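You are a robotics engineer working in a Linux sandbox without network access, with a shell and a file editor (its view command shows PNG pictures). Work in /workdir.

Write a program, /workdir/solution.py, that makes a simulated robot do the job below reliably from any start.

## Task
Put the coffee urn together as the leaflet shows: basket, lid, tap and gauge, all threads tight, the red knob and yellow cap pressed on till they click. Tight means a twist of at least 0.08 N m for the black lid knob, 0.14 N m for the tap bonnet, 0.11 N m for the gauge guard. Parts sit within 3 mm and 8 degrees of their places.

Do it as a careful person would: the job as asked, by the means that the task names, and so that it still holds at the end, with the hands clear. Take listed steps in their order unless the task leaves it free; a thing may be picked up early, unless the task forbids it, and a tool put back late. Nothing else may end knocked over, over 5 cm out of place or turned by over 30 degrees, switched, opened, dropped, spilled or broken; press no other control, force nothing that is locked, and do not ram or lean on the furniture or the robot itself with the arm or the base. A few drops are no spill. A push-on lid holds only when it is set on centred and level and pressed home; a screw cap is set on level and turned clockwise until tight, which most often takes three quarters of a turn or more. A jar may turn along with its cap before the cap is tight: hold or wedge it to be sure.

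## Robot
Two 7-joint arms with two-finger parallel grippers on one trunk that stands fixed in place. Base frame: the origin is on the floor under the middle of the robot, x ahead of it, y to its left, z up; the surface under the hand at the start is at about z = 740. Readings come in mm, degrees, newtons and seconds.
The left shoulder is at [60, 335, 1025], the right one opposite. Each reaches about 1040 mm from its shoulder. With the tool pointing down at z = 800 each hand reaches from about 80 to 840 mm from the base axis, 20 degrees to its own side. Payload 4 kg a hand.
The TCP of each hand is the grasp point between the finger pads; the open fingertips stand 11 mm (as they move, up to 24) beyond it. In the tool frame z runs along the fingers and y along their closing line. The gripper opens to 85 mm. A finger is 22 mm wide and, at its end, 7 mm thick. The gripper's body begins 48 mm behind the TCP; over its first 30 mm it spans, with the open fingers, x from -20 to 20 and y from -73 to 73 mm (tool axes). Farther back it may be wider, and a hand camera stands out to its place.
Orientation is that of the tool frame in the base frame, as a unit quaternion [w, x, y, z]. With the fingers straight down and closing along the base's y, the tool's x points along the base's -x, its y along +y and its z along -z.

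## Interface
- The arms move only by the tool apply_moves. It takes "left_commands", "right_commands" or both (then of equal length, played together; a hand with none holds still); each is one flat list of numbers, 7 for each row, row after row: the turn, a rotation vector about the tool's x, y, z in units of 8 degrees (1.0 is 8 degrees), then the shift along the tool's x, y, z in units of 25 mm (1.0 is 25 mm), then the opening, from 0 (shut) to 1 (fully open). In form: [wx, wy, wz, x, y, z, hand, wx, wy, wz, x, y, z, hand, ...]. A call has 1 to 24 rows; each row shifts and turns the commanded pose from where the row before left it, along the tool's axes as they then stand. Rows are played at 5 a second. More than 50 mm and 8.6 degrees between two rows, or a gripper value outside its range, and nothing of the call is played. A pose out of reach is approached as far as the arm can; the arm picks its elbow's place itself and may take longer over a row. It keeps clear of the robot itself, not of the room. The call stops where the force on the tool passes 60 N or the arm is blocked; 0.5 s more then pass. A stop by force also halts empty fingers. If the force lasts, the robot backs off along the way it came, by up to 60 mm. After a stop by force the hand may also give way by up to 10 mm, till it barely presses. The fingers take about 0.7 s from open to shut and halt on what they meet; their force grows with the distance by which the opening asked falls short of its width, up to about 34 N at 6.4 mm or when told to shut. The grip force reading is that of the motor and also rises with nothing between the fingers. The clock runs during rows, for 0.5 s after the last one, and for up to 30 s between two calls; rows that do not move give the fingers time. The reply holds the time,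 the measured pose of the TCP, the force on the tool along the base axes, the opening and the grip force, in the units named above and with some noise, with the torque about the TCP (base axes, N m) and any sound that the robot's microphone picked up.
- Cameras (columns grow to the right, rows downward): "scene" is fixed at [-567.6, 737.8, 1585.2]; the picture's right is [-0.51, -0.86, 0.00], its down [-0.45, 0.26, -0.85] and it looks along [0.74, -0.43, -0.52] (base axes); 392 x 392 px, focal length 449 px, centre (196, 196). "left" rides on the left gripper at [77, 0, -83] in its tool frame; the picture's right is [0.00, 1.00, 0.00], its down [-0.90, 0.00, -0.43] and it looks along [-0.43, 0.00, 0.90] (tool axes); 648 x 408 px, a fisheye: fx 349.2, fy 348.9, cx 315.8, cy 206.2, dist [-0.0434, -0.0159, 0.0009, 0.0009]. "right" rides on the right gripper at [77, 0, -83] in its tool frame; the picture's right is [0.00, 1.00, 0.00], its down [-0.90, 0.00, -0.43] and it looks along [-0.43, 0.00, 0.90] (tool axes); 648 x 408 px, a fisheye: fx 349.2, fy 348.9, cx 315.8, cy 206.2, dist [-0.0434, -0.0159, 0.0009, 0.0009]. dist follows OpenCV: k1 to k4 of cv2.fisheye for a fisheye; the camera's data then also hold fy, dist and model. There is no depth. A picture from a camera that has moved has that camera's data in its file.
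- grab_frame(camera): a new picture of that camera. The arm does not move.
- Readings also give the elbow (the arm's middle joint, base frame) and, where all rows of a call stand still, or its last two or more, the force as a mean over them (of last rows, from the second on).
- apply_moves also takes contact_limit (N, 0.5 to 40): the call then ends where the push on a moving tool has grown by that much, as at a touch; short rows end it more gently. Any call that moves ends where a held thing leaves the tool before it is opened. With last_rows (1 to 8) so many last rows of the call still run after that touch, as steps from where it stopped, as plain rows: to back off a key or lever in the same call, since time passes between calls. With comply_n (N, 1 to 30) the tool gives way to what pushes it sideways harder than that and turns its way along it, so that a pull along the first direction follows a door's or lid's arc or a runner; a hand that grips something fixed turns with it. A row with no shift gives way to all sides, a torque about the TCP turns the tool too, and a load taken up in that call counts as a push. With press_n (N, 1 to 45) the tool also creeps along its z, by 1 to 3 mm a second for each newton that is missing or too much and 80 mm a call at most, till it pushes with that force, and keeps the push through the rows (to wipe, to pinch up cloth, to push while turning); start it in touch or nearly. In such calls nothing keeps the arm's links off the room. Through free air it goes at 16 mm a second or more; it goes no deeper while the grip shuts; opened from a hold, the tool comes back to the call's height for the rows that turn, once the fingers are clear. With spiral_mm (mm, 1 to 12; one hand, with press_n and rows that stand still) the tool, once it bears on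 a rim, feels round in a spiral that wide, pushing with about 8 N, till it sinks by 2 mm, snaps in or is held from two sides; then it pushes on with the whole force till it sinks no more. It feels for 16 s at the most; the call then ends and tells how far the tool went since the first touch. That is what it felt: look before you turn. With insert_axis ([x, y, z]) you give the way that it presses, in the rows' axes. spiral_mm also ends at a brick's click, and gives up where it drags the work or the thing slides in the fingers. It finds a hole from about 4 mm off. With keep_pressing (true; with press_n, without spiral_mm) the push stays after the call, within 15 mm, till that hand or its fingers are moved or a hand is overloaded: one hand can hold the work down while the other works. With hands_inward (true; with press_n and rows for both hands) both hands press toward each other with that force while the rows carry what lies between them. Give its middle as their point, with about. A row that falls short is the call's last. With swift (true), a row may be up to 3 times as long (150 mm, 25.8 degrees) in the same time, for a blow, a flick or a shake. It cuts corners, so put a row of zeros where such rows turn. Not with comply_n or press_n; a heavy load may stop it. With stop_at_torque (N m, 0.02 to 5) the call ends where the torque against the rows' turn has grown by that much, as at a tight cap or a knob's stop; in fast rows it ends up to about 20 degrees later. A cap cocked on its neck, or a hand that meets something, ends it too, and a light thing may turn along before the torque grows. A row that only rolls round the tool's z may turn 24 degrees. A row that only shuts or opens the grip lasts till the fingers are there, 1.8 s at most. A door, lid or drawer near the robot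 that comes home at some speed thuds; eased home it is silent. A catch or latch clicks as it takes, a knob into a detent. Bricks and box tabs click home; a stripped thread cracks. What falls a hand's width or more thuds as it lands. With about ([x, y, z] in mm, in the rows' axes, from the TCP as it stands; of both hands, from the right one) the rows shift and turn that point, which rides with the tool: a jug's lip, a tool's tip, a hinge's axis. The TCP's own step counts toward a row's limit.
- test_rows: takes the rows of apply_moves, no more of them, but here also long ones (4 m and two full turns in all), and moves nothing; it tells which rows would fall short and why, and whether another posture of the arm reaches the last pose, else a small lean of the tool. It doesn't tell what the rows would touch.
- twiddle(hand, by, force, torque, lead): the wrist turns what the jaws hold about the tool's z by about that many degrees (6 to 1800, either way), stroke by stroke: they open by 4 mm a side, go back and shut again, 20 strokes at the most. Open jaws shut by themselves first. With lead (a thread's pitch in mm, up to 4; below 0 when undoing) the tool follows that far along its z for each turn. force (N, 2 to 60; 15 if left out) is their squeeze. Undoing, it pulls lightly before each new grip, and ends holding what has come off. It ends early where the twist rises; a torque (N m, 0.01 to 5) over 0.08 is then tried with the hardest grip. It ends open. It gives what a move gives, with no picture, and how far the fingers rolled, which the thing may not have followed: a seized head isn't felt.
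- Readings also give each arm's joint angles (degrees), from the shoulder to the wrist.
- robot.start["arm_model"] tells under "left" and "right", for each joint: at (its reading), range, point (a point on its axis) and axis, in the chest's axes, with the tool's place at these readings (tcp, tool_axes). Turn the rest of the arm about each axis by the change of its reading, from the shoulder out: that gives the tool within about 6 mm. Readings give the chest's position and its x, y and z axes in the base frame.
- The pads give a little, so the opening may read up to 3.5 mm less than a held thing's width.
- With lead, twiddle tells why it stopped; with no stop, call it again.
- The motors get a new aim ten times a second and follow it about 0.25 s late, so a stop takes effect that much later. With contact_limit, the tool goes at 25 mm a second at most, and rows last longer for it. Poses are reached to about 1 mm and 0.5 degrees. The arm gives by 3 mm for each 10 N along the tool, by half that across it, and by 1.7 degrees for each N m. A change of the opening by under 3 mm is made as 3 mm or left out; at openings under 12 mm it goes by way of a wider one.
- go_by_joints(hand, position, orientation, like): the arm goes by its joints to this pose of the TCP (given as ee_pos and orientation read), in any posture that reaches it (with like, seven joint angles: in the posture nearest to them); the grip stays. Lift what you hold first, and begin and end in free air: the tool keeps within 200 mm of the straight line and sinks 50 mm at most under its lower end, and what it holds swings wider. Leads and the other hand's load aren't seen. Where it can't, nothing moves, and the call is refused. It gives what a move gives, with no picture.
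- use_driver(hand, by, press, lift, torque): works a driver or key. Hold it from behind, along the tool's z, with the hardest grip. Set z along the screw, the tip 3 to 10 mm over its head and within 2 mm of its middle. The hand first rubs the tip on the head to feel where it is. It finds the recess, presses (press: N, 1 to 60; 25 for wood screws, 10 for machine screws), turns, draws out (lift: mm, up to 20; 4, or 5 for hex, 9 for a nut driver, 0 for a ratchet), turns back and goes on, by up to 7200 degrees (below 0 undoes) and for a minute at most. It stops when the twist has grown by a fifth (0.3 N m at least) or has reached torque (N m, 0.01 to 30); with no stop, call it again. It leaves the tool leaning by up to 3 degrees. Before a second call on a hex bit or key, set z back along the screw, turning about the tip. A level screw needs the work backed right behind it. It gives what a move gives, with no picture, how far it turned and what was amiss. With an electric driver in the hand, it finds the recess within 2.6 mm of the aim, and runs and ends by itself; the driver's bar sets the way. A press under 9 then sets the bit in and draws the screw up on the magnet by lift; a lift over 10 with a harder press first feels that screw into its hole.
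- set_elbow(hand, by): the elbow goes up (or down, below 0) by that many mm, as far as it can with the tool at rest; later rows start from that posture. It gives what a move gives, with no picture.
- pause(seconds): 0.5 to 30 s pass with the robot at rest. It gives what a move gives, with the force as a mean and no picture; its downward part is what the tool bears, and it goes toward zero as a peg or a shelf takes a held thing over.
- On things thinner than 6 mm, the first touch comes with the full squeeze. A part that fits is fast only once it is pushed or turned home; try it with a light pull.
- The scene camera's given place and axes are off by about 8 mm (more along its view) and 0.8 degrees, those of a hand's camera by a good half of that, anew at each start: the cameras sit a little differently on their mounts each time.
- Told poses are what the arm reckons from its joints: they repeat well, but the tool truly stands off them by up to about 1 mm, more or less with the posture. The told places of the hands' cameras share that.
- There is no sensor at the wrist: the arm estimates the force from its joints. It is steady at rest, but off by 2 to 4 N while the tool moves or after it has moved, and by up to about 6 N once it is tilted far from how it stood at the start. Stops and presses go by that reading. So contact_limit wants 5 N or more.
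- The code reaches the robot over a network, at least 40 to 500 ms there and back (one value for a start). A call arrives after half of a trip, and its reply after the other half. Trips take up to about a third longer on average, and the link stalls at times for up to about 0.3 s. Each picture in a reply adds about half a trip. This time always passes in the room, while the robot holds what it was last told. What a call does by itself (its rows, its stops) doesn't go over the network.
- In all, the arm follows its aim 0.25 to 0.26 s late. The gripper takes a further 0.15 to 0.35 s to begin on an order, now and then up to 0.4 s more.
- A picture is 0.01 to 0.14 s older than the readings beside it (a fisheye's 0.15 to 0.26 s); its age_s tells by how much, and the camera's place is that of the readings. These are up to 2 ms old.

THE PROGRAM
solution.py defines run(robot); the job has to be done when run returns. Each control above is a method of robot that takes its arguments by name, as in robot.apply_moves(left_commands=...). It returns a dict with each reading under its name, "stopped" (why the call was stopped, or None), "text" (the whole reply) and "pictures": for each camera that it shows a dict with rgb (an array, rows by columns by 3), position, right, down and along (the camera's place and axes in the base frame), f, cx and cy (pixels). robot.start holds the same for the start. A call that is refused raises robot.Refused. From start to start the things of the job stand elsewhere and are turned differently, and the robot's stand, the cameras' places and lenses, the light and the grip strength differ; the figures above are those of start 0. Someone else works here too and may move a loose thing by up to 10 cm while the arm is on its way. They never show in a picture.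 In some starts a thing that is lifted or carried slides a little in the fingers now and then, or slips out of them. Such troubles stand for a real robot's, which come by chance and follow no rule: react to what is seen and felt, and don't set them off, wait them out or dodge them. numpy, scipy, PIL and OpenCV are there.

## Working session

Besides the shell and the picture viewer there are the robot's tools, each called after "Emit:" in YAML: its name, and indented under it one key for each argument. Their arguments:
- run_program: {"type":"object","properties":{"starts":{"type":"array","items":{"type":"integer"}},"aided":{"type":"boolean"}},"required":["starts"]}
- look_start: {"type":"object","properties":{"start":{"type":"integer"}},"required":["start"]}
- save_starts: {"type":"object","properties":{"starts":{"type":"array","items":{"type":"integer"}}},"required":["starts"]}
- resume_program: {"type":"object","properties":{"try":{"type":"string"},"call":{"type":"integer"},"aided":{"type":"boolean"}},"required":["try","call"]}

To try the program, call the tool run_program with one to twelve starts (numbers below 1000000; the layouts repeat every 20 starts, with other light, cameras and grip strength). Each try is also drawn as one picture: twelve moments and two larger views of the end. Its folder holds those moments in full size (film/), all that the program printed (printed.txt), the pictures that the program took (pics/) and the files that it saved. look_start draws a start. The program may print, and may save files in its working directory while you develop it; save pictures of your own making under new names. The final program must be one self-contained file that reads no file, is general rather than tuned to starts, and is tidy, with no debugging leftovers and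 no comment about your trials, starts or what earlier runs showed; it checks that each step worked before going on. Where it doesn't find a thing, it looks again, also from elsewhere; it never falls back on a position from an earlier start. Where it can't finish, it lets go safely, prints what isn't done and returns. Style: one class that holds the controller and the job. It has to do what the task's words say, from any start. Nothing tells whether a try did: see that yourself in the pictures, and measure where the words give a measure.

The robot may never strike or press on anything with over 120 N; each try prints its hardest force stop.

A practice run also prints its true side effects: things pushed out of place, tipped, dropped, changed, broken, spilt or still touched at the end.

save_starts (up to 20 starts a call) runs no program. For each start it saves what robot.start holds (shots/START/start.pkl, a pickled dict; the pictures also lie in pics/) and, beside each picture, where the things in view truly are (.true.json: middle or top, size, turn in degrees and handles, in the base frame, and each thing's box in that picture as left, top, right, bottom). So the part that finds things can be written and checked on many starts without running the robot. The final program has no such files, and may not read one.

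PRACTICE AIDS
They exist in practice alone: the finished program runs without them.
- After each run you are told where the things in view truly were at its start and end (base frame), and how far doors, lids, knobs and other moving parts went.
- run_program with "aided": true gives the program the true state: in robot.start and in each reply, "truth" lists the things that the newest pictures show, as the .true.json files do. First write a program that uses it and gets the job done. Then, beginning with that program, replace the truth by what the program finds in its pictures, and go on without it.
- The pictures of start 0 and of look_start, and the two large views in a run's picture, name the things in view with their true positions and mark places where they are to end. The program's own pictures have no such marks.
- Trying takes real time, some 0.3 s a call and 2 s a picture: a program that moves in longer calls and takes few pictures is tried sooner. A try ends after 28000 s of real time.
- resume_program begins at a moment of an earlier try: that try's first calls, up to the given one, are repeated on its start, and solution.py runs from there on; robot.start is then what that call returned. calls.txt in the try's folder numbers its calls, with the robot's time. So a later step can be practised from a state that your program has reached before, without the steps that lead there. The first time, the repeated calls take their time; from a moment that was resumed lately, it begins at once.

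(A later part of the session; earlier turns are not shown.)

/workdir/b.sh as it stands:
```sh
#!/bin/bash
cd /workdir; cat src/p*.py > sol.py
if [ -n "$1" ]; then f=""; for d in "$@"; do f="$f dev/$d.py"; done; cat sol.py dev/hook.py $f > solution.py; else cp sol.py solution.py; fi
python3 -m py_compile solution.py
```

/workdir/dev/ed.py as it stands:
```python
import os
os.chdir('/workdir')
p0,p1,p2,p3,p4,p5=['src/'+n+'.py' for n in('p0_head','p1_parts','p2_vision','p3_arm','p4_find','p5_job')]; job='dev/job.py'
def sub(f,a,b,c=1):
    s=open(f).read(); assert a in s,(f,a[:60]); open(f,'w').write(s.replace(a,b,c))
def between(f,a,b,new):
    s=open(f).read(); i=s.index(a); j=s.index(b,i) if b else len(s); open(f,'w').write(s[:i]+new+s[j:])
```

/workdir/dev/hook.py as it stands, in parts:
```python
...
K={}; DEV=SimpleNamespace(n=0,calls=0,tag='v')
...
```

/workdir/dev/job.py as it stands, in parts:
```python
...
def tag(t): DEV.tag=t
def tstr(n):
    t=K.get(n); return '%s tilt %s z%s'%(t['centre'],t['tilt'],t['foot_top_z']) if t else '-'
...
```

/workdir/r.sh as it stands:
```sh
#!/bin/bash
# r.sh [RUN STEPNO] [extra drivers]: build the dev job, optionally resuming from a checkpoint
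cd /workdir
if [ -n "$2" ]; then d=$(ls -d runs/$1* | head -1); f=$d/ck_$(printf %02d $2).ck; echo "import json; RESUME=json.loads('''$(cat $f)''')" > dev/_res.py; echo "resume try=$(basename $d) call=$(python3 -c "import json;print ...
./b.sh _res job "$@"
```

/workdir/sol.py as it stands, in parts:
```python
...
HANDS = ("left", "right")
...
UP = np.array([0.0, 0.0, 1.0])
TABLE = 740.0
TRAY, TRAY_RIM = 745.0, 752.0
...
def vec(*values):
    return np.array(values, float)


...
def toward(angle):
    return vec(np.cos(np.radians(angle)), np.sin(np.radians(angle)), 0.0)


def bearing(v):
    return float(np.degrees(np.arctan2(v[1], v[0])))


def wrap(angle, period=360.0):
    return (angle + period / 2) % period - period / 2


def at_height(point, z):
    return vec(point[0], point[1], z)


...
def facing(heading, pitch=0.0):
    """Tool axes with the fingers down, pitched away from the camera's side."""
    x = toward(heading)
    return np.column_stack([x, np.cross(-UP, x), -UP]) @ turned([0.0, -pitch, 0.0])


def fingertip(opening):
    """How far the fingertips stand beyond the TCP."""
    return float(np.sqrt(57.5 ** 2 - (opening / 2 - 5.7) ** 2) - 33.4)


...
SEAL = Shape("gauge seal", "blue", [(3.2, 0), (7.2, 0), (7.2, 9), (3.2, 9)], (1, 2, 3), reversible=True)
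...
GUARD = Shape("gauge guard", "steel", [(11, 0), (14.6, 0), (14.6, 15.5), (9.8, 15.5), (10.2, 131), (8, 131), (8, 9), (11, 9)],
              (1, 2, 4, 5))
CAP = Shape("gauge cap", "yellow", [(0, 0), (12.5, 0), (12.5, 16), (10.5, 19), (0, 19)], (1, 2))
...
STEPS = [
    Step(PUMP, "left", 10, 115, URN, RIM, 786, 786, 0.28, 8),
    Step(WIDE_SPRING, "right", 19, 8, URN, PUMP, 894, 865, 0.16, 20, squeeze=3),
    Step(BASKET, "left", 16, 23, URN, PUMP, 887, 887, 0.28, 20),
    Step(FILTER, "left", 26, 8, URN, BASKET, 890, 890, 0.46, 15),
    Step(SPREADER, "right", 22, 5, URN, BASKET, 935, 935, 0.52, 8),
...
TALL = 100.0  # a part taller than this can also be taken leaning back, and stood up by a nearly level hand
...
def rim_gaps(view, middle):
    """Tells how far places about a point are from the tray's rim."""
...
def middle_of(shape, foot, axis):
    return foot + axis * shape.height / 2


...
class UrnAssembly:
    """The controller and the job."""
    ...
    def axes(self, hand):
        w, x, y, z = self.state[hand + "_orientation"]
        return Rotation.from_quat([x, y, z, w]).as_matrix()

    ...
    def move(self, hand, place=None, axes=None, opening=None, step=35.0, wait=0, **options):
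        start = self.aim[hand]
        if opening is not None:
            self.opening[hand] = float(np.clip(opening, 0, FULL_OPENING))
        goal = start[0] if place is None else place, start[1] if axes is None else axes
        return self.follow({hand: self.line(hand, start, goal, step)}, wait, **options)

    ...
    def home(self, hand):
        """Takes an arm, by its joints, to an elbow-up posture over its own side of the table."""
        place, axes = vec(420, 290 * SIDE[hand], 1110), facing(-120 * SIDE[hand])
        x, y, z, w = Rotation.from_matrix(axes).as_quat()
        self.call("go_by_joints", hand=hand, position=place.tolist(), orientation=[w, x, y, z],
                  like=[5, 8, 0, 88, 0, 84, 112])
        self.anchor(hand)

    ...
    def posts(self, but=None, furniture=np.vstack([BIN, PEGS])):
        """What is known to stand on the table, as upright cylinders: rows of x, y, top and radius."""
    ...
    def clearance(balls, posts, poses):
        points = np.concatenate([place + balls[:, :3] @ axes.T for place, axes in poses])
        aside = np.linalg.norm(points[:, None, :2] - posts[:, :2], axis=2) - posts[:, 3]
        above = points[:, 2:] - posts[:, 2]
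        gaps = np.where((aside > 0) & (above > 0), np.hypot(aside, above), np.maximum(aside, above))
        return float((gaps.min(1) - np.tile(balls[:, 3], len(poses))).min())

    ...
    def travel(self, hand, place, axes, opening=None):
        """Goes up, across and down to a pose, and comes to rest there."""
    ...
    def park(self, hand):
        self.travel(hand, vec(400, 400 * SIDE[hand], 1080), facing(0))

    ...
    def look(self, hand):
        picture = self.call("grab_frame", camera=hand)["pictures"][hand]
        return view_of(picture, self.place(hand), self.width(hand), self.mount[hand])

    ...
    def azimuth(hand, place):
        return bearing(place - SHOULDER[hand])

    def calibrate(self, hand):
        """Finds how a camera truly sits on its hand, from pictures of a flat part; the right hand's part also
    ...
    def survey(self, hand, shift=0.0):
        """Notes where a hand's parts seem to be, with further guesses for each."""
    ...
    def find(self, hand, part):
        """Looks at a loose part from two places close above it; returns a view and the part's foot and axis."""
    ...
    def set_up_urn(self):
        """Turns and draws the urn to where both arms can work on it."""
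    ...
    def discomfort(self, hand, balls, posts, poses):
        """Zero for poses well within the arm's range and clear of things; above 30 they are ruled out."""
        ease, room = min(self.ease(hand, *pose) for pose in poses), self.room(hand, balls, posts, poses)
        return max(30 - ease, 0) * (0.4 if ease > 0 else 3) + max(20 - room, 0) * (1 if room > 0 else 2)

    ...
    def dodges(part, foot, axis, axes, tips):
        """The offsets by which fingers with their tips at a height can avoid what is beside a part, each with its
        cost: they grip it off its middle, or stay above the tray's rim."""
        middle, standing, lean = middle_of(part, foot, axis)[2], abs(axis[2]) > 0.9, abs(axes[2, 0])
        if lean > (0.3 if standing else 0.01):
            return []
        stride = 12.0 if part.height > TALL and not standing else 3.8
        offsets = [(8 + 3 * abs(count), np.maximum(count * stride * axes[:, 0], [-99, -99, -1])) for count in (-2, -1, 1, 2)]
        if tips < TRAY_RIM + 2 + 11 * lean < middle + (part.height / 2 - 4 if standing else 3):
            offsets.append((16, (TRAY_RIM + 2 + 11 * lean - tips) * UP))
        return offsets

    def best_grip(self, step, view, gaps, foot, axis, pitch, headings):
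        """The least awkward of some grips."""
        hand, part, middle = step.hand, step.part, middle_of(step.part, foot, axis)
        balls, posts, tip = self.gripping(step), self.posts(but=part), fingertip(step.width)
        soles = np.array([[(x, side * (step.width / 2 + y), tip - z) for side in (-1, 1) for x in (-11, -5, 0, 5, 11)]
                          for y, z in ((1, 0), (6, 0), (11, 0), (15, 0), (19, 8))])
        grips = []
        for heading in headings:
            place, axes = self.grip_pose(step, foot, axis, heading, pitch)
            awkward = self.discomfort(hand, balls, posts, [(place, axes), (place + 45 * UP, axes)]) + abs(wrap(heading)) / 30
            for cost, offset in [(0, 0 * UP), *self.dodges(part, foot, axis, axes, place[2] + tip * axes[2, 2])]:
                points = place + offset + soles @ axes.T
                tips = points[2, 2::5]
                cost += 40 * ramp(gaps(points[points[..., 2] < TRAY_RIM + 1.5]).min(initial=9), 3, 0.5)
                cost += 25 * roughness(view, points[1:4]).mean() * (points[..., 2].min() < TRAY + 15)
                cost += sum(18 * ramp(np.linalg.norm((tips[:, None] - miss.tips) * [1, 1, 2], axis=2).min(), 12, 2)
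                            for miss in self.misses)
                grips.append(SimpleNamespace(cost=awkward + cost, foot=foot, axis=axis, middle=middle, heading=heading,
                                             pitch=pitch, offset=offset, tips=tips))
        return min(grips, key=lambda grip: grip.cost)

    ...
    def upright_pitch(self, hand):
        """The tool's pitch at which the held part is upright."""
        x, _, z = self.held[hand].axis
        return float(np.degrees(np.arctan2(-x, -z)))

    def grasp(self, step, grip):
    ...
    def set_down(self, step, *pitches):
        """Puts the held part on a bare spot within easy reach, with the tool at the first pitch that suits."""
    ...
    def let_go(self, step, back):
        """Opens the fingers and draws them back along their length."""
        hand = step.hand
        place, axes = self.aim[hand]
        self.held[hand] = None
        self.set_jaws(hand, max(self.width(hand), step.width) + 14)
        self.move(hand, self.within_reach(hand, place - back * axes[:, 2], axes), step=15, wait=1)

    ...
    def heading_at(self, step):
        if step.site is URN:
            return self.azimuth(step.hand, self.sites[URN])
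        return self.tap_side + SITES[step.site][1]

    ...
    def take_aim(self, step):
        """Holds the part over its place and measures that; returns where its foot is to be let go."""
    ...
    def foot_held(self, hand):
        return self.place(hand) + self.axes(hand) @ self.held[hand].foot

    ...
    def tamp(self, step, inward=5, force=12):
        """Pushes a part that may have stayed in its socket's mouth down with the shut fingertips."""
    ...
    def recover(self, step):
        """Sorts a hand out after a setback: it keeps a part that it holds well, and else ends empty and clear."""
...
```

```bash
cd /workdir; PYTHONPATH=dev:$PYTHONPATH python3 - <<'E'
from ed import *
sub(p5,'''        stride = 12.0 if part.height > TALL and not standing else 3.8
        offsets = [(8 + 3 * abs(count), np.maximum(count * stride * axes[:, 0], [-99, -99, -1])) for count in (-2, -1, 1, 2)]
''','''        if part.height > TALL and not standing:
            offsets = [(8 + abs(shift) / 5, shift * axis) for shift in (15, -15, -30, -45, -60)]
        else:
            offsets = [(8 + abs(shift), np.maximum(shift * axes[:, 0], [-9, -9, -1])) for shift in (-7.6, -3.8, 3.8, 7.6)]
''')
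sub(p5,'''            awkward = self.discomfort(hand, balls, posts, [(place, axes), (place + 45 * UP, axes)]) + abs(wrap(heading)) / 30
''','')
sub(p5,'''                tips = points[2, 2::5]
''','''                tips = points[2, 2::5]
                cost += self.discomfort(hand, balls, posts, [(place + offset + z * UP, axes) for z in (0, 45)])
''')
sub(p5,'''SimpleNamespace(cost=awkward + cost, foot=foot, axis=axis, middle=middle, heading=heading,
                                             pitch=pitch, offset=offset, tips=tips))''','''SimpleNamespace(cost=cost + abs(wrap(heading)) / 30, foot=foot, axis=axis, middle=middle,
                                             heading=heading, pitch=pitch, offset=offset, tips=tips))''')
E
cat > dev/erim.py <<'E'
def run(robot):
    j=UrnAssembly(robot)
    for t in robot.start.get('truth') or []: K[t['name']]=t
    rng=np.random.default_rng(int(abs(robot.start['left_ee_pos'][0]*10+robot.start['right_ee_pos'][1]*1000)))
    for h in HANDS: j.home(h)
    j.calibrate('right'); j.park('right'); j.park('left'); j.set_up_urn(); j.survey('right')
    S={s.part:s for s in STEPS}; h='right'
    def take(s):
        j.misses,j.spots_used=[],[]
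        for attempt in range(5):
            try:
                if attempt: j.recover(s)
                if not j.held[h]: j.take(s)
                print('TAKEN',s.part.name,attempt); return True
            except (Setback,Unfinished) as e: print('SETBACK',e)
        j.recover(s)
    def drop(s,spot,heading,pitch):
        g=j.held[h]; axes=facing(heading,pitch); axis=axes@g.axis
        foot=spot if axis[2]>.9 else spot-axis*s.part.height/2
        place=foot-axes@g.foot; place[2]=max(place[2],TRAY_RIM+3.5+fingertip(s.width))
        j.travel(h,place+25*UP,axes); j.move(h,place,step=4,contact_limit=6); j.let_go(s,45)
        j.loose[s.part],j.guesses[s.part]=(foot,axis),[(foot,axis)]
    def beside(s,k):
        r=s.part.radius+rng.uniform(1.5,4); o=j.origin
        spot,hd=[(vec(o[0]-rng.uniform(60,120),o[1]-214-r,TABLE),0),(vec(o[0]-rng.uniform(60,120),o[1]-210+r,TRAY),0),(vec(o[0]+69+r,o[1]-rng.uniform(0,50),TABLE),0),(vec(o[0]-250+r,o[1]-rng.uniform(20,70),TRAY),-10)][k]
        if spot[0]>700 or spot[0]<340 or j.clearance(np.array([[0,0,0,25.]]),j.posts(but=s.part),[(spot,np.eye(3))])<0: print('NO DROP',spot); return False
        print('DROP',s.part.name,k,spot-vec(*o,0)); drop(s,spot,j.azimuth(h,spot),s.pitch); return True
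    def seen(tagg):
        tag(tagg); j.look(h); print('  >>',tagg,tstr('gauge seal')); return K['gauge seal']['centre'][2]<818
    try:
        s=S[SEAL]; print('== seal')
        if take(s):
            if any(beside(s,k) for k in rng.permutation(4)): take(s)
        if j.held[h]:
            end=j.take_aim(s); axes=facing(j.heading_at(s),j.upright_pitch(h)); off=axes@j.held[h].foot
            a=rng.choice([0,90,180,180,270]); shift=rng.uniform(1,1.7)*toward(j.heading_at(s)+a)
            j.move(h,at_height(end,854)+shift-off,axes); j.move(h,at_height(end,837)+shift-off,step=9,wait=1)
            j.move(h,end+shift-off-3*UP,step=4,contact_limit=6); print('  >> shift dir',a,np.linalg.norm(shift).round(1),j.foot_held(h)-end)
            j.let_go(s,60); inward=rng.choice([0,4,8]); ok=seen('released')
            for inw,f in ((inward,8),(inward,16),(11,16)):
                j.tamp(s,inw,f)
                if seen('tamped_%d_%d'%(inw,f)): break
            j.loose.pop(SEAL,None); j.fitted=[s]
        s=S[CAP]; print('== cap')
        if take(s):
            if any(beside(s,k) for k in rng.permutation(4)): take(s)
        if j.held[h]: j.set_down(s,0)
        s=S[GUARD]; print('== guard')
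        if K['gauge guard']['tilt']>45:
            if j.origin[0]<600:
                view,foot,axis=j.find(h,GUARD); gaps=rim_gaps(view,middle_of(GUARD,foot,axis))
                j.grasp(s,min((j.best_grip(s,view,gaps,foot,axis,0,[bearing(axis)+u]) for u in (0,180)),key=lambda g:g.cost))
                drop(s,vec(j.origin[0]+69+16,j.origin[1]-70,753),rng.choice([-90,90]),0); print('DROP guard')
            if take(s): j.set_down(s,0)
    except (Setback,Unfinished) as e: print('ABORT',e)
    j.park(h); print('END'+'\n'*2500)
E
sed -i "s/^wrapm('grasp'.*/wrapm('grasp',lambda j,s,*a:tag('hover_'+s.part.name),lambda j,r,s,*a:print('   held',j.held[s.hand].foot,j.held[s.hand].width))/" dev/job.py
./r.sh; ./b.sh _res job erim; PYTHONPATH=dev:$PYTHONPATH python3 tmp/t.py | grep -E '^(109|118|112|114)'
```

```text
114 gauge seal [21, 180, 224, 16, 266, 276] -> 0 10 [-7.48 -0.    1.32]
114 gauge seal [39, 182, 224, 34, 267, 276] -> 0 15 [-7.34 -0.    1.97]
112 gauge cap [31, 31, 162, 1, 208, 223] -> 30 15 [0. 0. 0.]
112 gauge cap [31, 31, 164, 7, 213, 230] -> -90 15 [0. 0. 0.]
118 gauge guard [208, 57, 54, 29, 30, 60, 57, 54, 54] -> -84 0 [ 0.   0.  12.5]
118 gauge guard [209, 57, 54, 47, 48, 60, 57, 54, 54] -> -84 0 [ 0.   0.  12.5]
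109 gauge guard [382, 77, 75, 43, 34, 194, 68, 68, 76] -> 287 0 [-8.55 28.74  1.05]
109 gauge guard [382, 77, 75, 43, 34, 194, 68, 68, 76] -> 287 0 [-4.27 14.37  0.52]
112 gauge guard [341, 55, 44, 164, 12, 238, 20, 24, 49] -> 30 0 [-13.01  -7.45   0.52]
112 gauge guard [341, 55, 44, 164, 15, 238, 20, 24, 49] -> 30 0 [0. 0. 0.]
```

Emit:
run_program:
  starts: [120,122,124,126,127,129,132,133,134,136,137,138]
  aided: true

```text
start 120: the program ran to its end; ended at 1053 s after 516 calls; force stops 0; side effects: none; picture: runs/038_start120/film.png
truly, at the start (base frame, mm): coffee urn body middle [485.0, 113.0, 847.0], turned -103.0 degrees; pump tube middle [552.0, 340.0, 827.0], turned -92.0 degrees; wide basket spring middle [475.0, -91.0, 756.0], turned -90.0 degrees; coffee basket middle [373.0, 372.0, 769.0], turned -92.0 degrees; mesh filter middle [374.0, 516.0, 756.0], turned -92.0 degrees; water spreader middle [565.0, -126.0, 753.0], turned -90.0 degrees; urn lid middle [536.0, 484.0, 766.0], turned -92.0 degrees; seat cup middle [365.0, -91.0, 754.0], turned -90.0 degrees; tap stem middle [365.0, -156.0, 776.0], turned -90.0 degrees; narrow tap spring middle [419.0, -320.0, 755.0], turned -80.0 degrees; gauge seal middle [374.0, -261.0, 749.0], turned 39.0 degrees; gauge tube middle [590.0, -231.0, 807.0], turned -90.0 degrees; black lid knob middle [614.0, -379.0, 754.0], turned -124.0 degrees; tap bonnet middle [440.0, -151.0, 756.0], turned -90.0 degrees; red tap knob middle [435.0, -216.0, 760.0], turned -90.0 degrees; gauge guard middle [544.0, -407.0, 752.0], turned -57.0 degrees
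truly, at the end (base frame, mm):

start 122: the program ran to its end; ended at 424 s after 227 calls; force stops 0; side effects: none; picture: runs/038_start122/film.png
truly, at the start (base frame, mm): coffee urn body middle [512.0, 7.0, 847.0], turned 3.0 degrees; pump tube middle [623.0, 226.0, 827.0], turned -101.0 degrees; wide basket spring middle [525.0, -191.0, 756.0], turned -90.0 degrees; coffee basket middle [451.0, 284.0, 769.0], turned -101.0 degrees; mesh filter middle [473.0, 426.0, 756.0], turned -101.0 degrees; water spreader middle [615.0, -226.0, 753.0], turned -90.0 degrees; urn lid middle [628.0, 370.0, 766.0], turned -101.0 degrees; seat cup middle [415.0, -191.0, 754.0], turned -90.0 degrees; tap stem middle [415.0, -256.0, 776.0], turned -90.0 degrees; narrow tap spring middle [424.0, -357.0, 755.0], turned -170.0 degrees; gauge seal middle [393.0, -357.0, 749.0], turned 144.0 degrees; gauge tube middle [640.0, -331.0, 807.0], turned -90.0 degrees; black lid knob middle [658.0, -477.0, 754.0], turned 95.0 degrees; tap bonnet middle [490.0, -251.0, 756.0], turned -90.0 degrees; red tap knob middle [485.0, -316.0, 760.0], turned -90.0 degrees; gauge guard middle [598.0, -403.0, 757.0], turned 68.0 degrees
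truly, at the end (base frame, mm): coffee urn body middle [526.0, 23.0, 847.0], turned 62.0 degrees; pump tube middle [623.0, 226.0, 827.0], turned -101.0 degrees; wide basket spring middle [525.0, -191.0, 756.0], turned -90.0 degrees; coffee basket middle [451.0, 284.0, 769.0], turned -101.0 degrees; mesh filter middle [473.0, 426.0, 756.0], turned -101.0 degrees; water spreader middle [615.0, -226.0, 753.0], turned -90.0 degrees; urn lid middle [628.0, 370.0, 766.0], turned -101.0 degrees; seat cup middle [415.0, -191.0, 754.0], turned -90.0 degrees; tap stem middle [415.0, -256.0, 776.0], turned -90.0 degrees; narrow tap spring middle [424.0, -357.0, 755.0], turned -170.0 degrees; gauge seal middle [525.0, -73.0, 816.0], turned -10.0 degrees; gauge tube middle [640.0, -331.0, 807.0], turned -90.0 degrees; black lid knob middle [658.0, -477.0, 754.0], turned 95.0 degrees; tap bonnet middle [490.0, -251.0, 756.0], turned -90.0 degrees; red tap knob middle [485.0, -316.0, 760.0], turned -90.0 degrees; gauge guard middle [598.0, -382.0, 810.0], turned -91.0 degrees

start 124: the program ran to its end; ended at 578 s after 287 calls; force stops 0; side effects: none; picture: runs/038_start124/film.png
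truly, at the start (base frame, mm): coffee urn body middle [484.0, 58.0, 847.0], turned -167.0 degrees; pump tube middle [558.0, 285.0, 827.0], turned -95.0 degrees; wide basket spring middle [475.0, -141.0, 756.0], turned -90.0 degrees; coffee basket middle [381.0, 325.0, 769.0], turned -95.0 degrees; mesh filter middle [389.0, 469.0, 756.0], turned -95.0 degrees; water spreader middle [565.0, -176.0, 753.0], turned -90.0 degrees; urn lid middle [549.0, 429.0, 766.0], turned -95.0 degrees; seat cup middle [365.0, -141.0, 754.0], turned -90.0 degrees; tap stem middle [365.0, -206.0, 776.0], turned -90.0 degrees; narrow tap spring middle [316.0, -422.0, 750.0], turned -139.0 degrees; gauge seal middle [398.0, -436.0, 744.0], turned -107.0 degrees; gauge tube middle [590.0, -281.0, 807.0], turned -90.0 degrees; black lid knob middle [533.0, -330.0, 759.0], turned 70.0 degrees; tap bonnet middle [440.0, -201.0, 756.0], turned -90.0 degrees; red tap knob middle [435.0, -266.0, 760.0], turned -90.0 degrees; gauge guard middle [529.0, -424.0, 753.0], turned 159.0 degrees
truly, at the end (base frame, mm): coffee urn body middle [526.0, 6.0, 847.0], turned 59.0 degrees; pump tube middle [558.0, 285.0, 827.0], turned -95.0 degrees; wide basket spring middle [475.0, -141.0, 756.0], turned -90.0 degrees; coffee basket middle [381.0, 325.0, 769.0], turned -95.0 degrees; mesh filter middle [389.0, 469.0, 756.0], turned -95.0 degrees; water spreader middle [565.0, -176.0, 753.0], turned -90.0 degrees; urn lid middle [549.0, 429.0, 766.0], turned -95.0 degrees; seat cup middle [365.0, -141.0, 754.0], turned -90.0 degrees; tap stem middle [365.0, -206.0, 776.0], turned -90.0 degrees; narrow tap spring middle [316.0, -422.0, 750.0], turned -139.0 degrees; gauge seal middle [522.0, -90.0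, 827.0], turned 173.0 degrees; gauge tube middle [590.0, -281.0, 807.0], turned -90.0 degrees; black lid knob middle [533.0, -330.0, 759.0], turned 70.0 degrees; tap bonnet middle [440.0, -201.0, 756.0], turned -90.0 degrees; red tap knob middle [435.0, -266.0, 760.0], turned -90.0 degrees; gauge guard middle [701.0, -336.0, 805.0], turned -145.0 degrees

start 126: the program ran to its end; ended at 565 s after 297 calls; force stops 0; side effects: none; picture: runs/038_start126/film.png
truly, at the start (base frame, mm): coffee urn body middle [455.0, -24.0, 847.0], turned -90.0 degrees; pump tube middle [541.0, 173.0, 827.0], turned -97.0 degrees; wide basket spring middle [425.0, -241.0, 756.0], turned -90.0 degrees; coffee basket middle [365.0, 221.0, 769.0], turned -97.0 degrees; mesh filter middle [379.0, 364.0, 756.0], turned -97.0 degrees; water spreader middle [515.0, -276.0, 753.0], turned -90.0 degrees; urn lid middle [537.0, 318.0, 766.0], turned -97.0 degrees; seat cup middle [315.0, -241.0, 754.0], turned -90.0 degrees; tap stem middle [315.0, -306.0, 776.0], turned -90.0 degrees; narrow tap spring middle [237.0, -474.0, 746.0], turned -89.0 degrees; gauge seal middle [402.0, -517.0, 744.0], turned 31.0 degrees; gauge tube middle [540.0, -381.0, 807.0], turned -90.0 degrees; black lid knob middle [498.0, -416.0, 759.0], turned -17.0 degrees; tap bonnet middle [390.0, -301.0, 756.0], turned -90.0 degrees; red tap knob middle [385.0, -366.0, 760.0], turned -90.0 degrees; gauge guard middle [520.0, -535.0, 753.0], turned -148.0 degrees
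truly, at the end (base frame, mm): coffee urn body middle [525.0, -42.0, 847.0], turned 59.0 degrees; pump tube middle [541.0, 173.0, 827.0], turned -97.0 degrees; wide basket spring middle [425.0, -241.0, 756.0], turned -90.0 degrees; coffee basket middle [365.0, 221.0, 769.0], turned -97.0 degrees; mesh filter middle [379.0, 364.0, 756.0], turned -97.0 degrees; water spreader middle [515.0, -276.0, 753.0], turned -90.0 degrees; urn lid middle [537.0, 318.0, 766.0], turned -97.0 degrees; seat cup middle [315.0, -241.0, 754.0], turned -90.0 degrees; tap stem middle [315.0, -306.0, 776.0], turned -90.0 degrees; narrow tap spring middle [237.0, -474.0, 746.0], turned -89.0 degrees; gauge seal middle [519.0, -139.0, 816.0], turned -28.0 degrees; gauge tube middle [540.0, -381.0, 807.0], turned -90.0 degrees; black lid knob middle [498.0, -416.0, 759.0], turned -17.0 degrees; tap bonnet middle [390.0, -301.0, 756.0], turned -90.0 degrees; red tap knob middle [385.0, -366.0, 760.0], turned -90.0 degrees; gauge guard middle [610.0, -343.0, 752.0], turned 7.0 degrees

start 127: the program ran to its end; ended at 506 s after 257 calls; force stops 0; side effects: none; picture: runs/038_start127/film.png
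truly, at the start (base frame, mm): coffee urn body middle [535.0, 62.0, 847.0], turned 113.0 degrees; pump tube middle [565.0, 276.0, 827.0], turned -90.0 degrees; wide basket spring middle [475.0, -141.0, 756.0], turned -90.0 degrees; coffee basket middle [385.0, 301.0, 769.0], turned -90.0 degrees; mesh filter middle [380.0, 445.0, 756.0], turned -90.0 degrees; water spreader middle [565.0, -176.0, 753.0], turned -90.0 degrees; urn lid middle [543.0, 419.0, 766.0], turned -90.0 degrees; seat cup middle [365.0, -141.0, 754.0], turned -90.0 degrees; tap stem middle [365.0, -206.0, 776.0], turned -90.0 degrees; narrow tap spring middle [386.0, -294.0, 755.0], turned -136.0 degrees; gauge seal middle [344.0, -427.0, 744.0], turned -126.0 degrees; gauge tube middle [590.0, -281.0, 807.0], turned -90.0 degrees; black lid knob middle [608.0, -413.0, 754.0], turned -119.0 degrees; tap bonnet middle [440.0, -201.0, 756.0], turned -90.0 degrees; red tap knob middle [435.0, -266.0, 760.0], turned -90.0 degrees; gauge guard middle [534.0, -348.0, 758.0], turned 164.0 degrees
truly, at the end (base frame, mm): coffee urn body middle [524.0, 32.0, 847.0], turned 58.0 degrees; pump tube middle [565.0, 276.0, 827.0], turned -90.0 degrees; wide basket spring middle [475.0, -141.0, 756.0], turned -90.0 degrees; coffee basket middle [385.0, 301.0, 769.0], turned -90.0 degrees; mesh filter middle [380.0, 445.0, 756.0], turned -90.0 degrees; water spreader middle [565.0, -176.0, 753.0], turned -90.0 degrees; urn lid middle [543.0, 419.0, 766.0], turned -90.0 degrees; seat cup middle [365.0, -141.0, 754.0], turned -90.0 degrees; tap stem middle [365.0, -206.0, 776.0], turned -90.0 degrees; narrow tap spring middle [386.0, -294.0, 755.0], turned -136.0 degrees; gauge seal middle [516.0,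 -64.0, 816.0], turned -150.0 degrees; gauge tube middle [590.0, -281.0, 807.0], turned -90.0 degrees; black lid knob middle [608.0, -413.0, 754.0], turned -119.0 degrees; tap bonnet middle [440.0, -201.0, 756.0], turned -90.0 degrees; red tap knob middle [435.0, -266.0, 760.0], turned -90.0 degrees; gauge guard middle [663.0, -246.0, 752.0], turned 7.0 degrees

start 129: the program ran to its end; ended at 547 s after 262 calls; force stops 0; side effects: none; picture: runs/038_start129/film.png
truly, at the start (base frame, mm): coffee urn body middle [475.0, -41.0, 847.0], turned -77.0 degrees; pump tube middle [617.0, 181.0, 827.0], turned -89.0 degrees; wide basket spring middle [525.0, -241.0, 756.0], turned -90.0 degrees; coffee basket middle [436.0, 204.0, 769.0], turned -89.0 degrees; mesh filter middle [429.0, 348.0, 756.0], turned -89.0 degrees; water spreader middle [615.0, -276.0, 753.0], turned -90.0 degrees; urn lid middle [592.0, 324.0, 766.0], turned -89.0 degrees; seat cup middle [415.0, -241.0, 754.0], turned -90.0 degrees; tap stem middle [415.0, -306.0, 776.0], turned -90.0 degrees; narrow tap spring middle [391.0, -517.0, 750.0], turned -1.0 degrees; gauge seal middle [398.0, -388.0, 749.0], turned -61.0 degrees; gauge tube middle [640.0, -381.0, 807.0], turned -90.0 degrees; black lid knob middle [676.0, -532.0, 754.0], turned -26.0 degrees; tap bonnet middle [490.0, -301.0, 756.0], turned -90.0 degrees; red tap knob middle [485.0, -366.0, 760.0], turned -90.0 degrees; gauge guard middle [615.0, -418.0, 760.0], turned 46.0 degrees
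truly, at the end (base frame, mm): coffee urn body middle [525.0, -54.0, 847.0], turned 60.0 degrees; pump tube middle [617.0, 181.0, 827.0], turned -89.0 degrees; wide basket spring middle [525.0, -241.0, 756.0], turned -90.0 degrees; coffee basket middle [436.0, 204.0, 769.0], turned -89.0 degrees; mesh filter middle [429.0, 348.0, 756.0], turned -89.0 degrees; water spreader middle [615.0, -276.0, 753.0], turned -90.0 degrees; urn lid middle [592.0, 324.0, 766.0], turned -89.0 degrees; seat cup middle [415.0, -241.0, 754.0], turned -90.0 degrees; tap stem middle [415.0, -306.0, 776.0], turned -90.0 degrees; narrow tap spring middle [391.0, -517.0, 750.0], turned -1.0 degrees; gauge seal middle [522.0, -149.0, 816.0], turned 146.0 degrees; gauge tube middle [640.0, -381.0, 807.0], turned -90.0 degrees; black lid knob middle [676.0, -532.0, 754.0], turned -26.0 degrees; tap bonnet middle [490.0, -301.0, 756.0], turned -90.0 degrees; red tap knob middle [485.0, -366.0, 760.0], turned -90.0 degrees; gauge guard middle [600.0, -429.0, 810.0], turned 114.0 degrees

start 132: the program ran to its end; ended at 573 s after 285 calls; force stops 0; side effects: none; picture: runs/038_start132/film.png
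truly, at the start (base frame, mm): coffee urn body middle [433.0, 5.0, 847.0], turned -99.0 degrees; pump tube middle [594.0, 244.0, 827.0], turned -92.0 degrees; wide basket spring middle [475.0, -191.0, 756.0], turned -90.0 degrees; coffee basket middle [415.0, 276.0, 769.0], turned -92.0 degrees; mesh filter middle [416.0, 420.0, 756.0], turned -92.0 degrees; water spreader middle [565.0, -226.0, 753.0], turned -90.0 degrees; urn lid middle [586.0, 376.0, 766.0], turned 86.0 degrees; seat cup middle [365.0, -191.0, 754.0], turned -90.0 degrees; tap stem middle [365.0, -256.0, 776.0], turned -90.0 degrees; narrow tap spring middle [321.0, -333.0, 755.0], turned -149.0 degrees; gauge seal middle [450.0, -472.0, 744.0], turned -21.0 degrees; gauge tube middle [590.0, -331.0, 807.0], turned -90.0 degrees; black lid knob middle [515.0, -346.0, 759.0], turned -10.0 degrees; tap bonnet middle [440.0, -251.0, 756.0], turned -90.0 degrees; red tap knob middle [435.0, -316.0, 760.0], turned -90.0 degrees; gauge guard middle [537.0, -386.0, 758.0], turned 30.0 degrees
truly, at the end (base frame, mm): coffee urn body middle [527.0, -19.0, 847.0], turned 59.0 degrees; pump tube middle [594.0, 244.0, 827.0], turned -92.0 degrees; wide basket spring middle [475.0, -191.0, 756.0], turned -90.0 degrees; coffee basket middle [415.0, 276.0, 769.0], turned -92.0 degrees; mesh filter middle [416.0, 420.0, 756.0], turned -92.0 degrees; water spreader middle [565.0, -226.0, 753.0], turned -90.0 degrees; urn lid middle [586.0, 376.0, 766.0], turned 86.0 degrees; seat cup middle [365.0, -191.0, 754.0], turned -90.0 degrees; tap stem middle [365.0, -256.0, 776.0], turned -90.0 degrees; narrow tap spring middle [321.0, -333.0, 755.0], turned -149.0 degrees; gauge seal middle [522.0, -114.0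, 825.0], turned -160.0 degrees; gauge tube middle [590.0, -331.0, 807.0], turned -90.0 degrees; black lid knob middle [515.0, -346.0, 759.0], turned -10.0 degrees; tap bonnet middle [440.0, -251.0, 756.0], turned -90.0 degrees; red tap knob middle [435.0, -316.0, 760.0], turned -90.0 degrees; gauge guard middle [665.0, -292.0, 752.0], turned 7.0 degrees

start 133: the program ran to its end; ended at 688 s after 346 calls; force stops 0; side effects: none; picture: runs/038_start133/film.png
truly, at the start (base frame, mm): coffee urn body middle [498.0, -39.0, 847.0], turned -3.0 degrees; pump tube middle [554.0, 188.0, 827.0], turned -92.0 degrees; wide basket spring middle [475.0, -241.0, 756.0], turned -90.0 degrees; coffee basket middle [375.0, 219.0, 769.0], turned -92.0 degrees; mesh filter middle [368.0, 355.0, 756.0], turned 85.0 degrees; water spreader middle [565.0, -276.0, 753.0], turned -90.0 degrees; urn lid middle [537.0, 331.0, 766.0], turned -92.0 degrees; seat cup middle [365.0, -241.0, 754.0], turned -90.0 degrees; tap stem middle [365.0, -306.0, 776.0], turned -90.0 degrees; narrow tap spring middle [340.0, -432.0, 755.0], turned -76.0 degrees; gauge seal middle [348.0, -527.0, 744.0], turned -53.0 degrees; gauge tube middle [590.0, -381.0, 807.0], turned -90.0 degrees; black lid knob middle [518.0, -517.0, 754.0], turned 12.0 degrees; tap bonnet middle [440.0, -301.0, 756.0], turned -90.0 degrees; red tap knob middle [435.0, -366.0, 760.0], turned -90.0 degrees; gauge guard middle [512.0, -391.0, 758.0], turned -106.0 degrees
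truly, at the end (base frame, mm): coffee urn body middle [528.0, -22.0, 847.0], turned 60.0 degrees; pump tube middle [554.0, 188.0, 827.0], turned -92.0 degrees; wide basket spring middle [475.0, -241.0, 756.0], turned -90.0 degrees; coffee basket middle [375.0, 219.0, 769.0], turned -92.0 degrees; mesh filter middle [368.0, 355.0, 756.0], turned 85.0 degrees; water spreader middle [565.0, -276.0, 753.0], turned -90.0 degrees; urn lid middle [537.0, 331.0, 766.0], turned -92.0 degrees; seat cup middle [365.0, -241.0, 754.0], turned -90.0 degrees; tap stem middle [365.0, -306.0, 776.0], turned -90.0 degrees; narrow tap spring middle [340.0, -432.0, 755.0], turned -76.0 degrees; gauge seal middle [524.0, -118.0, 816.0], turned 136.0 degrees; gauge tube middle [591.0, -381.0, 807.0], turned -90.0 degrees; black lid knob middle [518.0, -517.0, 754.0], turned 12.0 degrees; tap bonnet middle [440.0, -301.0, 756.0], turned -90.0 degrees; red tap knob middle [435.0, -366.0, 760.0], turned -90.0 degrees; gauge guard middle [619.0, -130.0, 805.0], turned 59.0 degrees

start 134: the program ran to its end; ended at 401 s after 232 calls; force stops 0; side effects: none; picture: runs/038_start134/film.png
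truly, at the start (base frame, mm): coffee urn body middle [497.0, 1.0, 847.0], turned 170.0 degrees; pump tube middle [561.0, 212.0, 827.0], turned -100.0 degrees; wide basket spring middle [475.0, -191.0, 756.0], turned -90.0 degrees; coffee basket middle [389.0, 269.0, 769.0], turned -100.0 degrees; mesh filter middle [409.0, 412.0, 756.0], turned -100.0 degrees; water spreader middle [565.0, -226.0, 753.0], turned -90.0 degrees; urn lid middle [565.0, 357.0, 766.0], turned -100.0 degrees; seat cup middle [365.0, -191.0, 754.0], turned -90.0 degrees; tap stem middle [365.0, -256.0, 776.0], turned -90.0 degrees; narrow tap spring middle [456.0, -492.0, 750.0], turned 150.0 degrees; gauge seal middle [301.0, -404.0, 744.0], turned -3.0 degrees; gauge tube middle [590.0, -331.0, 807.0], turned -90.0 degrees; black lid knob middle [617.0, -463.0, 754.0], turned -65.0 degrees; tap bonnet middle [440.0, -251.0, 756.0], turned -90.0 degrees; red tap knob middle [435.0, -316.0, 760.0], turned -90.0 degrees; gauge guard middle [546.0, -470.0, 805.0], turned -2.0 degrees
truly, at the end (base frame, mm): coffee urn body middle [524.0, -53.0, 847.0], turned 60.0 degrees; pump tube middle [561.0, 212.0, 827.0], turned -100.0 degrees; wide basket spring middle [475.0, -191.0, 756.0], turned -90.0 degrees; coffee basket middle [389.0, 269.0, 769.0], turned -100.0 degrees; mesh filter middle [409.0, 412.0, 756.0], turned -100.0 degrees; water spreader middle [565.0, -226.0, 753.0], turned -90.0 degrees; urn lid middle [565.0, 357.0, 766.0], turned -100.0 degrees; seat cup middle [365.0, -191.0, 754.0], turned -90.0 degrees; tap stem middle [365.0, -256.0, 776.0], turned -90.0 degrees; narrow tap spring middle [456.0, -492.0, 750.0], turned 150.0 degrees; gauge seal middle [520.0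, -149.0, 830.0], turned -136.0 degrees; gauge tube middle [590.0, -331.0, 807.0], turned -90.0 degrees; black lid knob middle [617.0, -463.0, 754.0], turned -65.0 degrees; tap bonnet middle [440.0, -251.0, 756.0], turned -90.0 degrees; red tap knob middle [435.0, -316.0, 760.0], turned -90.0 degrees; gauge guard middle [546.0, -470.0, 805.0], turned -2.0 degrees

start 136: the program ran to its end; ended at 301 s after 173 calls; force stops 0; side effects: none; picture: runs/038_start136/film.png
truly, at the start (base frame, mm): coffee urn body middle [692.0, 4.0, 847.0], turned 94.0 degrees; pump tube middle [732.0, 224.0, 827.0], turned -91.0 degrees; wide basket spring middle [625.0, -191.0, 756.0], turned -90.0 degrees; coffee basket middle [552.0, 252.0, 769.0], turned -91.0 degrees; mesh filter middle [550.0, 396.0, 756.0], turned -91.0 degrees; water spreader middle [715.0, -226.0, 753.0], turned -90.0 degrees; urn lid middle [713.0, 367.0, 766.0], turned -91.0 degrees; seat cup middle [515.0, -191.0, 754.0], turned -90.0 degrees; tap stem middle [515.0, -256.0, 776.0], turned -90.0 degrees; narrow tap spring middle [472.0, -397.0, 755.0], turned -109.0 degrees; gauge seal middle [521.0, -421.0, 749.0], turned -102.0 degrees; gauge tube middle [740.0, -331.0, 807.0], turned -90.0 degrees; black lid knob middle [687.0, -354.0, 759.0], turned -139.0 degrees; tap bonnet middle [590.0, -251.0, 756.0], turned -90.0 degrees; red tap knob middle [585.0, -316.0, 760.0], turned -90.0 degrees; gauge guard middle [740.0, -391.0, 810.0], turned -90.0 degrees
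truly, at the end (base frame, mm): coffee urn body middle [524.0, -17.0, 847.0], turned 61.0 degrees; pump tube middle [732.0, 224.0, 827.0], turned -91.0 degrees; wide basket spring middle [625.0, -191.0, 756.0], turned -90.0 degrees; coffee basket middle [552.0, 252.0, 769.0], turned -91.0 degrees; mesh filter middle [550.0, 396.0, 756.0], turned -91.0 degrees; water spreader middle [715.0, -226.0, 753.0], turned -90.0 degrees; urn lid middle [713.0, 367.0, 766.0], turned -91.0 degrees; seat cup middle [515.0, -191.0, 754.0], turned -90.0 degrees; tap stem middle [515.0, -256.0, 776.0], turned -90.0 degrees; narrow tap spring middle [472.0, -397.0, 755.0], turned -109.0 degrees; gauge seal middle [522.0, -113.0, 827.0], turned -24.0 degrees; gauge tube middle [740.0, -331.0, 807.0], turned -90.0 degrees; black lid knob middle [687.0, -354.0, 759.0], turned -139.0 degrees; tap bonnet middle [590.0, -251.0, 756.0], turned -90.0 degrees; red tap knob middle [585.0, -316.0, 760.0], turned -90.0 degrees; gauge guard middle [740.0, -391.0, 810.0], turned -90.0 degrees

start 137: the program ran to its end; ended at 555 s after 274 calls; force stops 0; side effects: none; picture: runs/038_start137/film.png
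truly, at the start (base frame, mm): coffee urn body middle [547.0, -28.0, 847.0], turned -97.0 degrees; pump tube middle [606.0, 186.0, 827.0], turned -90.0 degrees; wide basket spring middle [525.0, -241.0, 756.0], turned -90.0 degrees; coffee basket middle [426.0, 211.0, 769.0], turned -90.0 degrees; mesh filter middle [421.0, 355.0, 756.0], turned -90.0 degrees; water spreader middle [615.0, -276.0, 753.0], turned -90.0 degrees; urn lid middle [584.0, 329.0, 766.0], turned -90.0 degrees; seat cup middle [415.0, -241.0, 754.0], turned -90.0 degrees; tap stem middle [415.0, -306.0, 776.0], turned -90.0 degrees; narrow tap spring middle [435.0, -528.0, 750.0], turned 124.0 degrees; gauge seal middle [370.0, -517.0, 744.0], turned -124.0 degrees; gauge tube middle [640.0, -381.0, 807.0], turned -90.0 degrees; black lid knob middle [578.0, -525.0, 754.0], turned 52.0 degrees; tap bonnet middle [490.0, -301.0, 756.0], turned -90.0 degrees; red tap knob middle [485.0, -366.0, 760.0], turned -90.0 degrees; gauge guard middle [592.0, -451.0, 758.0], turned -18.0 degrees
truly, at the end (base frame, mm): coffee urn body middle [531.0, -50.0, 847.0], turned 59.0 degrees; pump tube middle [606.0, 186.0, 827.0], turned -90.0 degrees; wide basket spring middle [525.0, -241.0, 756.0], turned -90.0 degrees; coffee basket middle [426.0, 211.0, 769.0], turned -90.0 degrees; mesh filter middle [421.0, 355.0, 756.0], turned -90.0 degrees; water spreader middle [615.0, -276.0, 753.0], turned -90.0 degrees; urn lid middle [584.0, 329.0, 766.0], turned -90.0 degrees; seat cup middle [415.0, -241.0, 754.0], turned -90.0 degrees; tap stem middle [415.0, -306.0, 776.0], turned -90.0 degrees; narrow tap spring middle [435.0, -528.0, 750.0], turned 124.0 degrees; gauge seal middle [526.0, -146.0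, 816.0], turned -105.0 degrees; gauge tube middle [640.0, -381.0, 807.0], turned -90.0 degrees; black lid knob middle [578.0, -525.0, 754.0], turned 52.0 degrees; tap bonnet middle [490.0, -301.0, 756.0], turned -90.0 degrees; red tap knob middle [485.0, -366.0, 760.0], turned -90.0 degrees; gauge guard middle [600.0, -426.0, 810.0], turned 57.0 degrees

start 138: the program ran to its end; ended at 713 s after 386 calls; force stops 0; side effects: none; picture: runs/038_start138/film.png
truly, at the start (base frame, mm): coffee urn body middle [587.0, 25.0, 847.0], turned -179.0 degrees; pump tube middle [634.0, 238.0, 827.0], turned -84.0 degrees; wide basket spring middle [539.0, -187.0, 756.0], turned -90.0 degrees; coffee basket middle [453.0, 245.0, 769.0], turned -84.0 degrees; mesh filter middle [434.0, 388.0, 756.0], turned -84.0 degrees; water spreader middle [629.0, -222.0, 753.0], turned -90.0 degrees; urn lid middle [598.0, 378.0, 766.0], turned -84.0 degrees; seat cup middle [429.0, -188.0, 754.0], turned -90.0 degrees; tap stem middle [429.0, -253.0, 776.0], turned -90.0 degrees; narrow tap spring middle [484.0, -349.0, 755.0], turned -31.0 degrees; gauge seal middle [509.0, -490.0, 744.0], turned -97.0 degrees; gauge tube middle [655.0, -327.0, 807.0], turned -90.0 degrees; black lid knob middle [609.0, -382.0, 759.0], turned -18.0 degrees; tap bonnet middle [504.0, -248.0, 756.0], turned -90.0 degrees; red tap knob middle [500.0, -313.0, 760.0], turned -90.0 degrees; gauge guard middle [612.0, -475.0, 753.0], turned 15.0 degrees
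truly, at the end (base frame, mm): coffee urn body middle [525.0, -27.0, 847.0], turned 60.0 degrees; pump tube middle [634.0, 238.0, 827.0], turned -84.0 degrees; wide basket spring middle [539.0, -187.0, 756.0], turned -90.0 degrees; coffee basket middle [453.0, 245.0, 769.0], turned -84.0 degrees; mesh filter middle [434.0, 388.0, 756.0], turned -84.0 degrees; water spreader middle [629.0, -222.0, 753.0], turned -90.0 degrees; urn lid middle [598.0, 378.0, 766.0], turned -84.0 degrees; seat cup middle [429.0, -188.0, 754.0], turned -90.0 degrees; tap stem middle [429.0, -253.0, 776.0], turned -90.0 degrees; narrow tap spring middle [484.0, -349.0, 755.0], turned -31.0 degrees; gauge seal middle [520.0, -123.0, 816.0], turned -98.0 degrees; gauge tube middle [655.0, -327.0, 807.0], turned -90.0 degrees; black lid knob middle [609.0, -382.0, 759.0], turned -18.0 degrees; tap bonnet middle [504.0, -248.0, 756.0], turned -90.0 degrees; red tap knob middle [500.0, -313.0, 760.0], turned -90.0 degrees; gauge guard middle [559.0, -331.0, 810.0], turned 85.0 degrees
```

```bash
cd /workdir; for s in 120 122 124 126 127 129 132 133 134 136 137 138; do echo "## $s"; grep -E '>>|tamp \[' runs/038_start$s/printed.txt | sed 's/ t=.* F / F /; s/Tz.*w [0-9.]* [0-9.]* //; s/stopped in row.*/TOUCH/; s/  */ /g' | cut -c1-110; done
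```

```text
## 120
 >> shift dir 180 1.2 [-0.62 0.1 0.59]
 >> released [521.0, -9.0, 816.0] tilt 180 z[812.0, 821.0]
 tamp [-0.1 1.59 0.65] F [-1.9 -0.6 1.2] TOUCH
 >> tamped_4_8 [521.0, -9.0, 816.0] tilt 180 z[812.0, 821.0]
## 122
 >> shift dir 0 1.4 [ 0.73 -1.14 -0.41]
 >> released [525.0, -73.0, 816.0] tilt 0 z[812.0, 821.0]
 tamp [ 0.75 -0.29 2.45] F [-0.6 -0.3 0.9] TOUCH
 >> tamped_0_8 [525.0, -73.0, 816.0] tilt 0 z[812.0, 821.0]
## 124
 >> shift dir 0 1.3 [ 0.53 -0.9 2. ]
 >> released [521.0, -89.0, 830.0] tilt 24 z[822.0, 838.0]
 tamp [ 0.4 -0.95 7.95] F [0.3 0.2 0.9] TOUCH
 >> tamped_4_8 [521.0, -89.0, 830.0] tilt 18 z[823.0, 837.0]
 tamp [ 0.8 -0.85 3.45] F [-0.5 -1.6 1. ] TOUCH
 >> tamped_4_16 [522.0, -90.0, 827.0] tilt 6 z[822.0, 833.0]
 tamp [ 1.03 3.4 11.05] F [ 0.7 0.8 -1.6] TOUCH
 >> tamped_11_16 [522.0, -90.0, 827.0] tilt 6 z[822.0, 833.0]
## 126
 >> shift dir 0 1.4 [ 0.32 -0.89 -0.6 ]
 >> released [519.0, -139.0, 816.0] tilt 0 z[812.0, 821.0]
 tamp [-0.18 0.28 2.85] F [ 0.1 -0.2 -1. ] TOUCH
 >> tamped_0_8 [519.0, -139.0, 816.0] tilt 0 z[812.0, 821.0]
## 127
 >> shift dir 270 1.4 [-0.51 0.09 0.1 ]
 >> released [516.0, -64.0, 816.0] tilt 0 z[812.0, 821.0]
 tamp [0.22 0.32 2.65] F [1.1 0.1 0.7] TOUCH
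 >> tamped_0_8 [516.0, -64.0, 816.0] tilt 0 z[812.0, 821.0]
## 129
 >> shift dir 270 1.5 [-0.48 -0.35 0.91]
 >> released [522.0, -149.0, 816.0] tilt 0 z[812.0, 821.0]
 tamp [-0.86 0.92 0.65] F [-0.3 -1.5 1.2] TOUCH
 >> tamped_4_8 [522.0, -149.0, 816.0] tilt 0 z[812.0, 821.0]
## 132
 >> shift dir 180 1.6 [-0.22 1.25 2.59]
 >> released [522.0, -115.0, 830.0] tilt 31 z[822.0, 838.0]
 tamp [-0.25 0.46 8.05] F [1.9 0.4 0.1] TOUCH
 >> tamped_4_8 [522.0, -115.0, 829.0] tilt 21 z[822.0, 836.0]
 tamp [0.45 0.46 2.05] F [0.7 0.6 2.1] TOUCH
 >> tamped_4_16 [522.0, -114.0, 825.0] tilt 10 z[819.0, 831.0]
 tamp [ 0.3 -0.56 11.15] F [1.4 0. 1.1] TOUCH
 >> tamped_11_16 [522.0, -114.0, 825.0] tilt 10 z[819.0, 831.0]
## 133
 >> shift dir 180 1.6 [ 0.01 0.98 -0.18]
 >> released [524.0, -118.0, 816.0] tilt 0 z[812.0, 821.0]
 tamp [0.07 1.55 0.65] F [-0.3 3.3 2. ] TOUCH
 >> tamped_4_8 [524.0, -118.0, 816.0] tilt 0 z[812.0, 821.0]
## 134
 >> shift dir 270 1.6 [-1.66 -1.14 3.5 ]
 >> released [520.0, -149.0, 830.0] tilt 20 z[822.0, 837.0]
 tamp [-0.05 0.08 8.55] F [1.2 0.4 4.3] TOUCH
 >> tamped_8_8 [520.0, -149.0, 830.0] tilt 18 z[822.0, 837.0]
 tamp [ 0.75 0.98 10.75] F [2.2 0.8 2.2] TOUCH
 >> tamped_8_16 [520.0, -149.0, 830.0] tilt 18 z[822.0, 837.0]
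 tamp [-0.89 -0.1 12.15] F [1.2 0.3 4.9] TOUCH
 >> tamped_11_16 [520.0, -149.0, 830.0] tilt 18 z[822.0, 837.0]
## 136
 >> shift dir 90 1.5 [1.83 0.17 2.2 ]
 >> released [522.0, -113.0, 829.0] tilt 24 z[820.0, 837.0]
 tamp [ 0.22 -0.3 6.35] F [-0.2 -0.8 2.8] TOUCH
 >> tamped_4_8 [522.0, -113.0, 828.0] tilt 21 z[820.0, 836.0]
 tamp [1.32 0.3 3.15] F [-0.7 0.1 2.2] TOUCH
 >> tamped_4_16 [522.0, -113.0, 827.0] tilt 9 z[821.0, 832.0]
 tamp [ 0.65 1.72 10.25] F [-1. 0.8 0.2] TOUCH
 >> tamped_11_16 [522.0, -113.0, 827.0] tilt 9 z[821.0, 832.0]
## 137
 >> shift dir 0 1.1 [-0.14 -0.57 0.4 ]
 >> released [526.0, -146.0, 816.0] tilt 0 z[812.0, 821.0]
 tamp [ 0.68 -0.54 2.75] F [-1.3 -1.5 1.2] TOUCH
 >> tamped_4_8 [526.0, -146.0, 816.0] tilt 0 z[812.0, 821.0]
## 138
 >> shift dir 0 1.6 [ 1.07 -1.69 1.11]
 >> released [520.0, -123.0, 816.0] tilt 180 z[812.0, 821.0]
 tamp [-0.71 0.08 1.85] F [0.3 0.1 1.3] TOUCH
 >> tamped_8_8 [520.0, -123.0, 816.0] tilt 180 z[812.0, 821.0]
```

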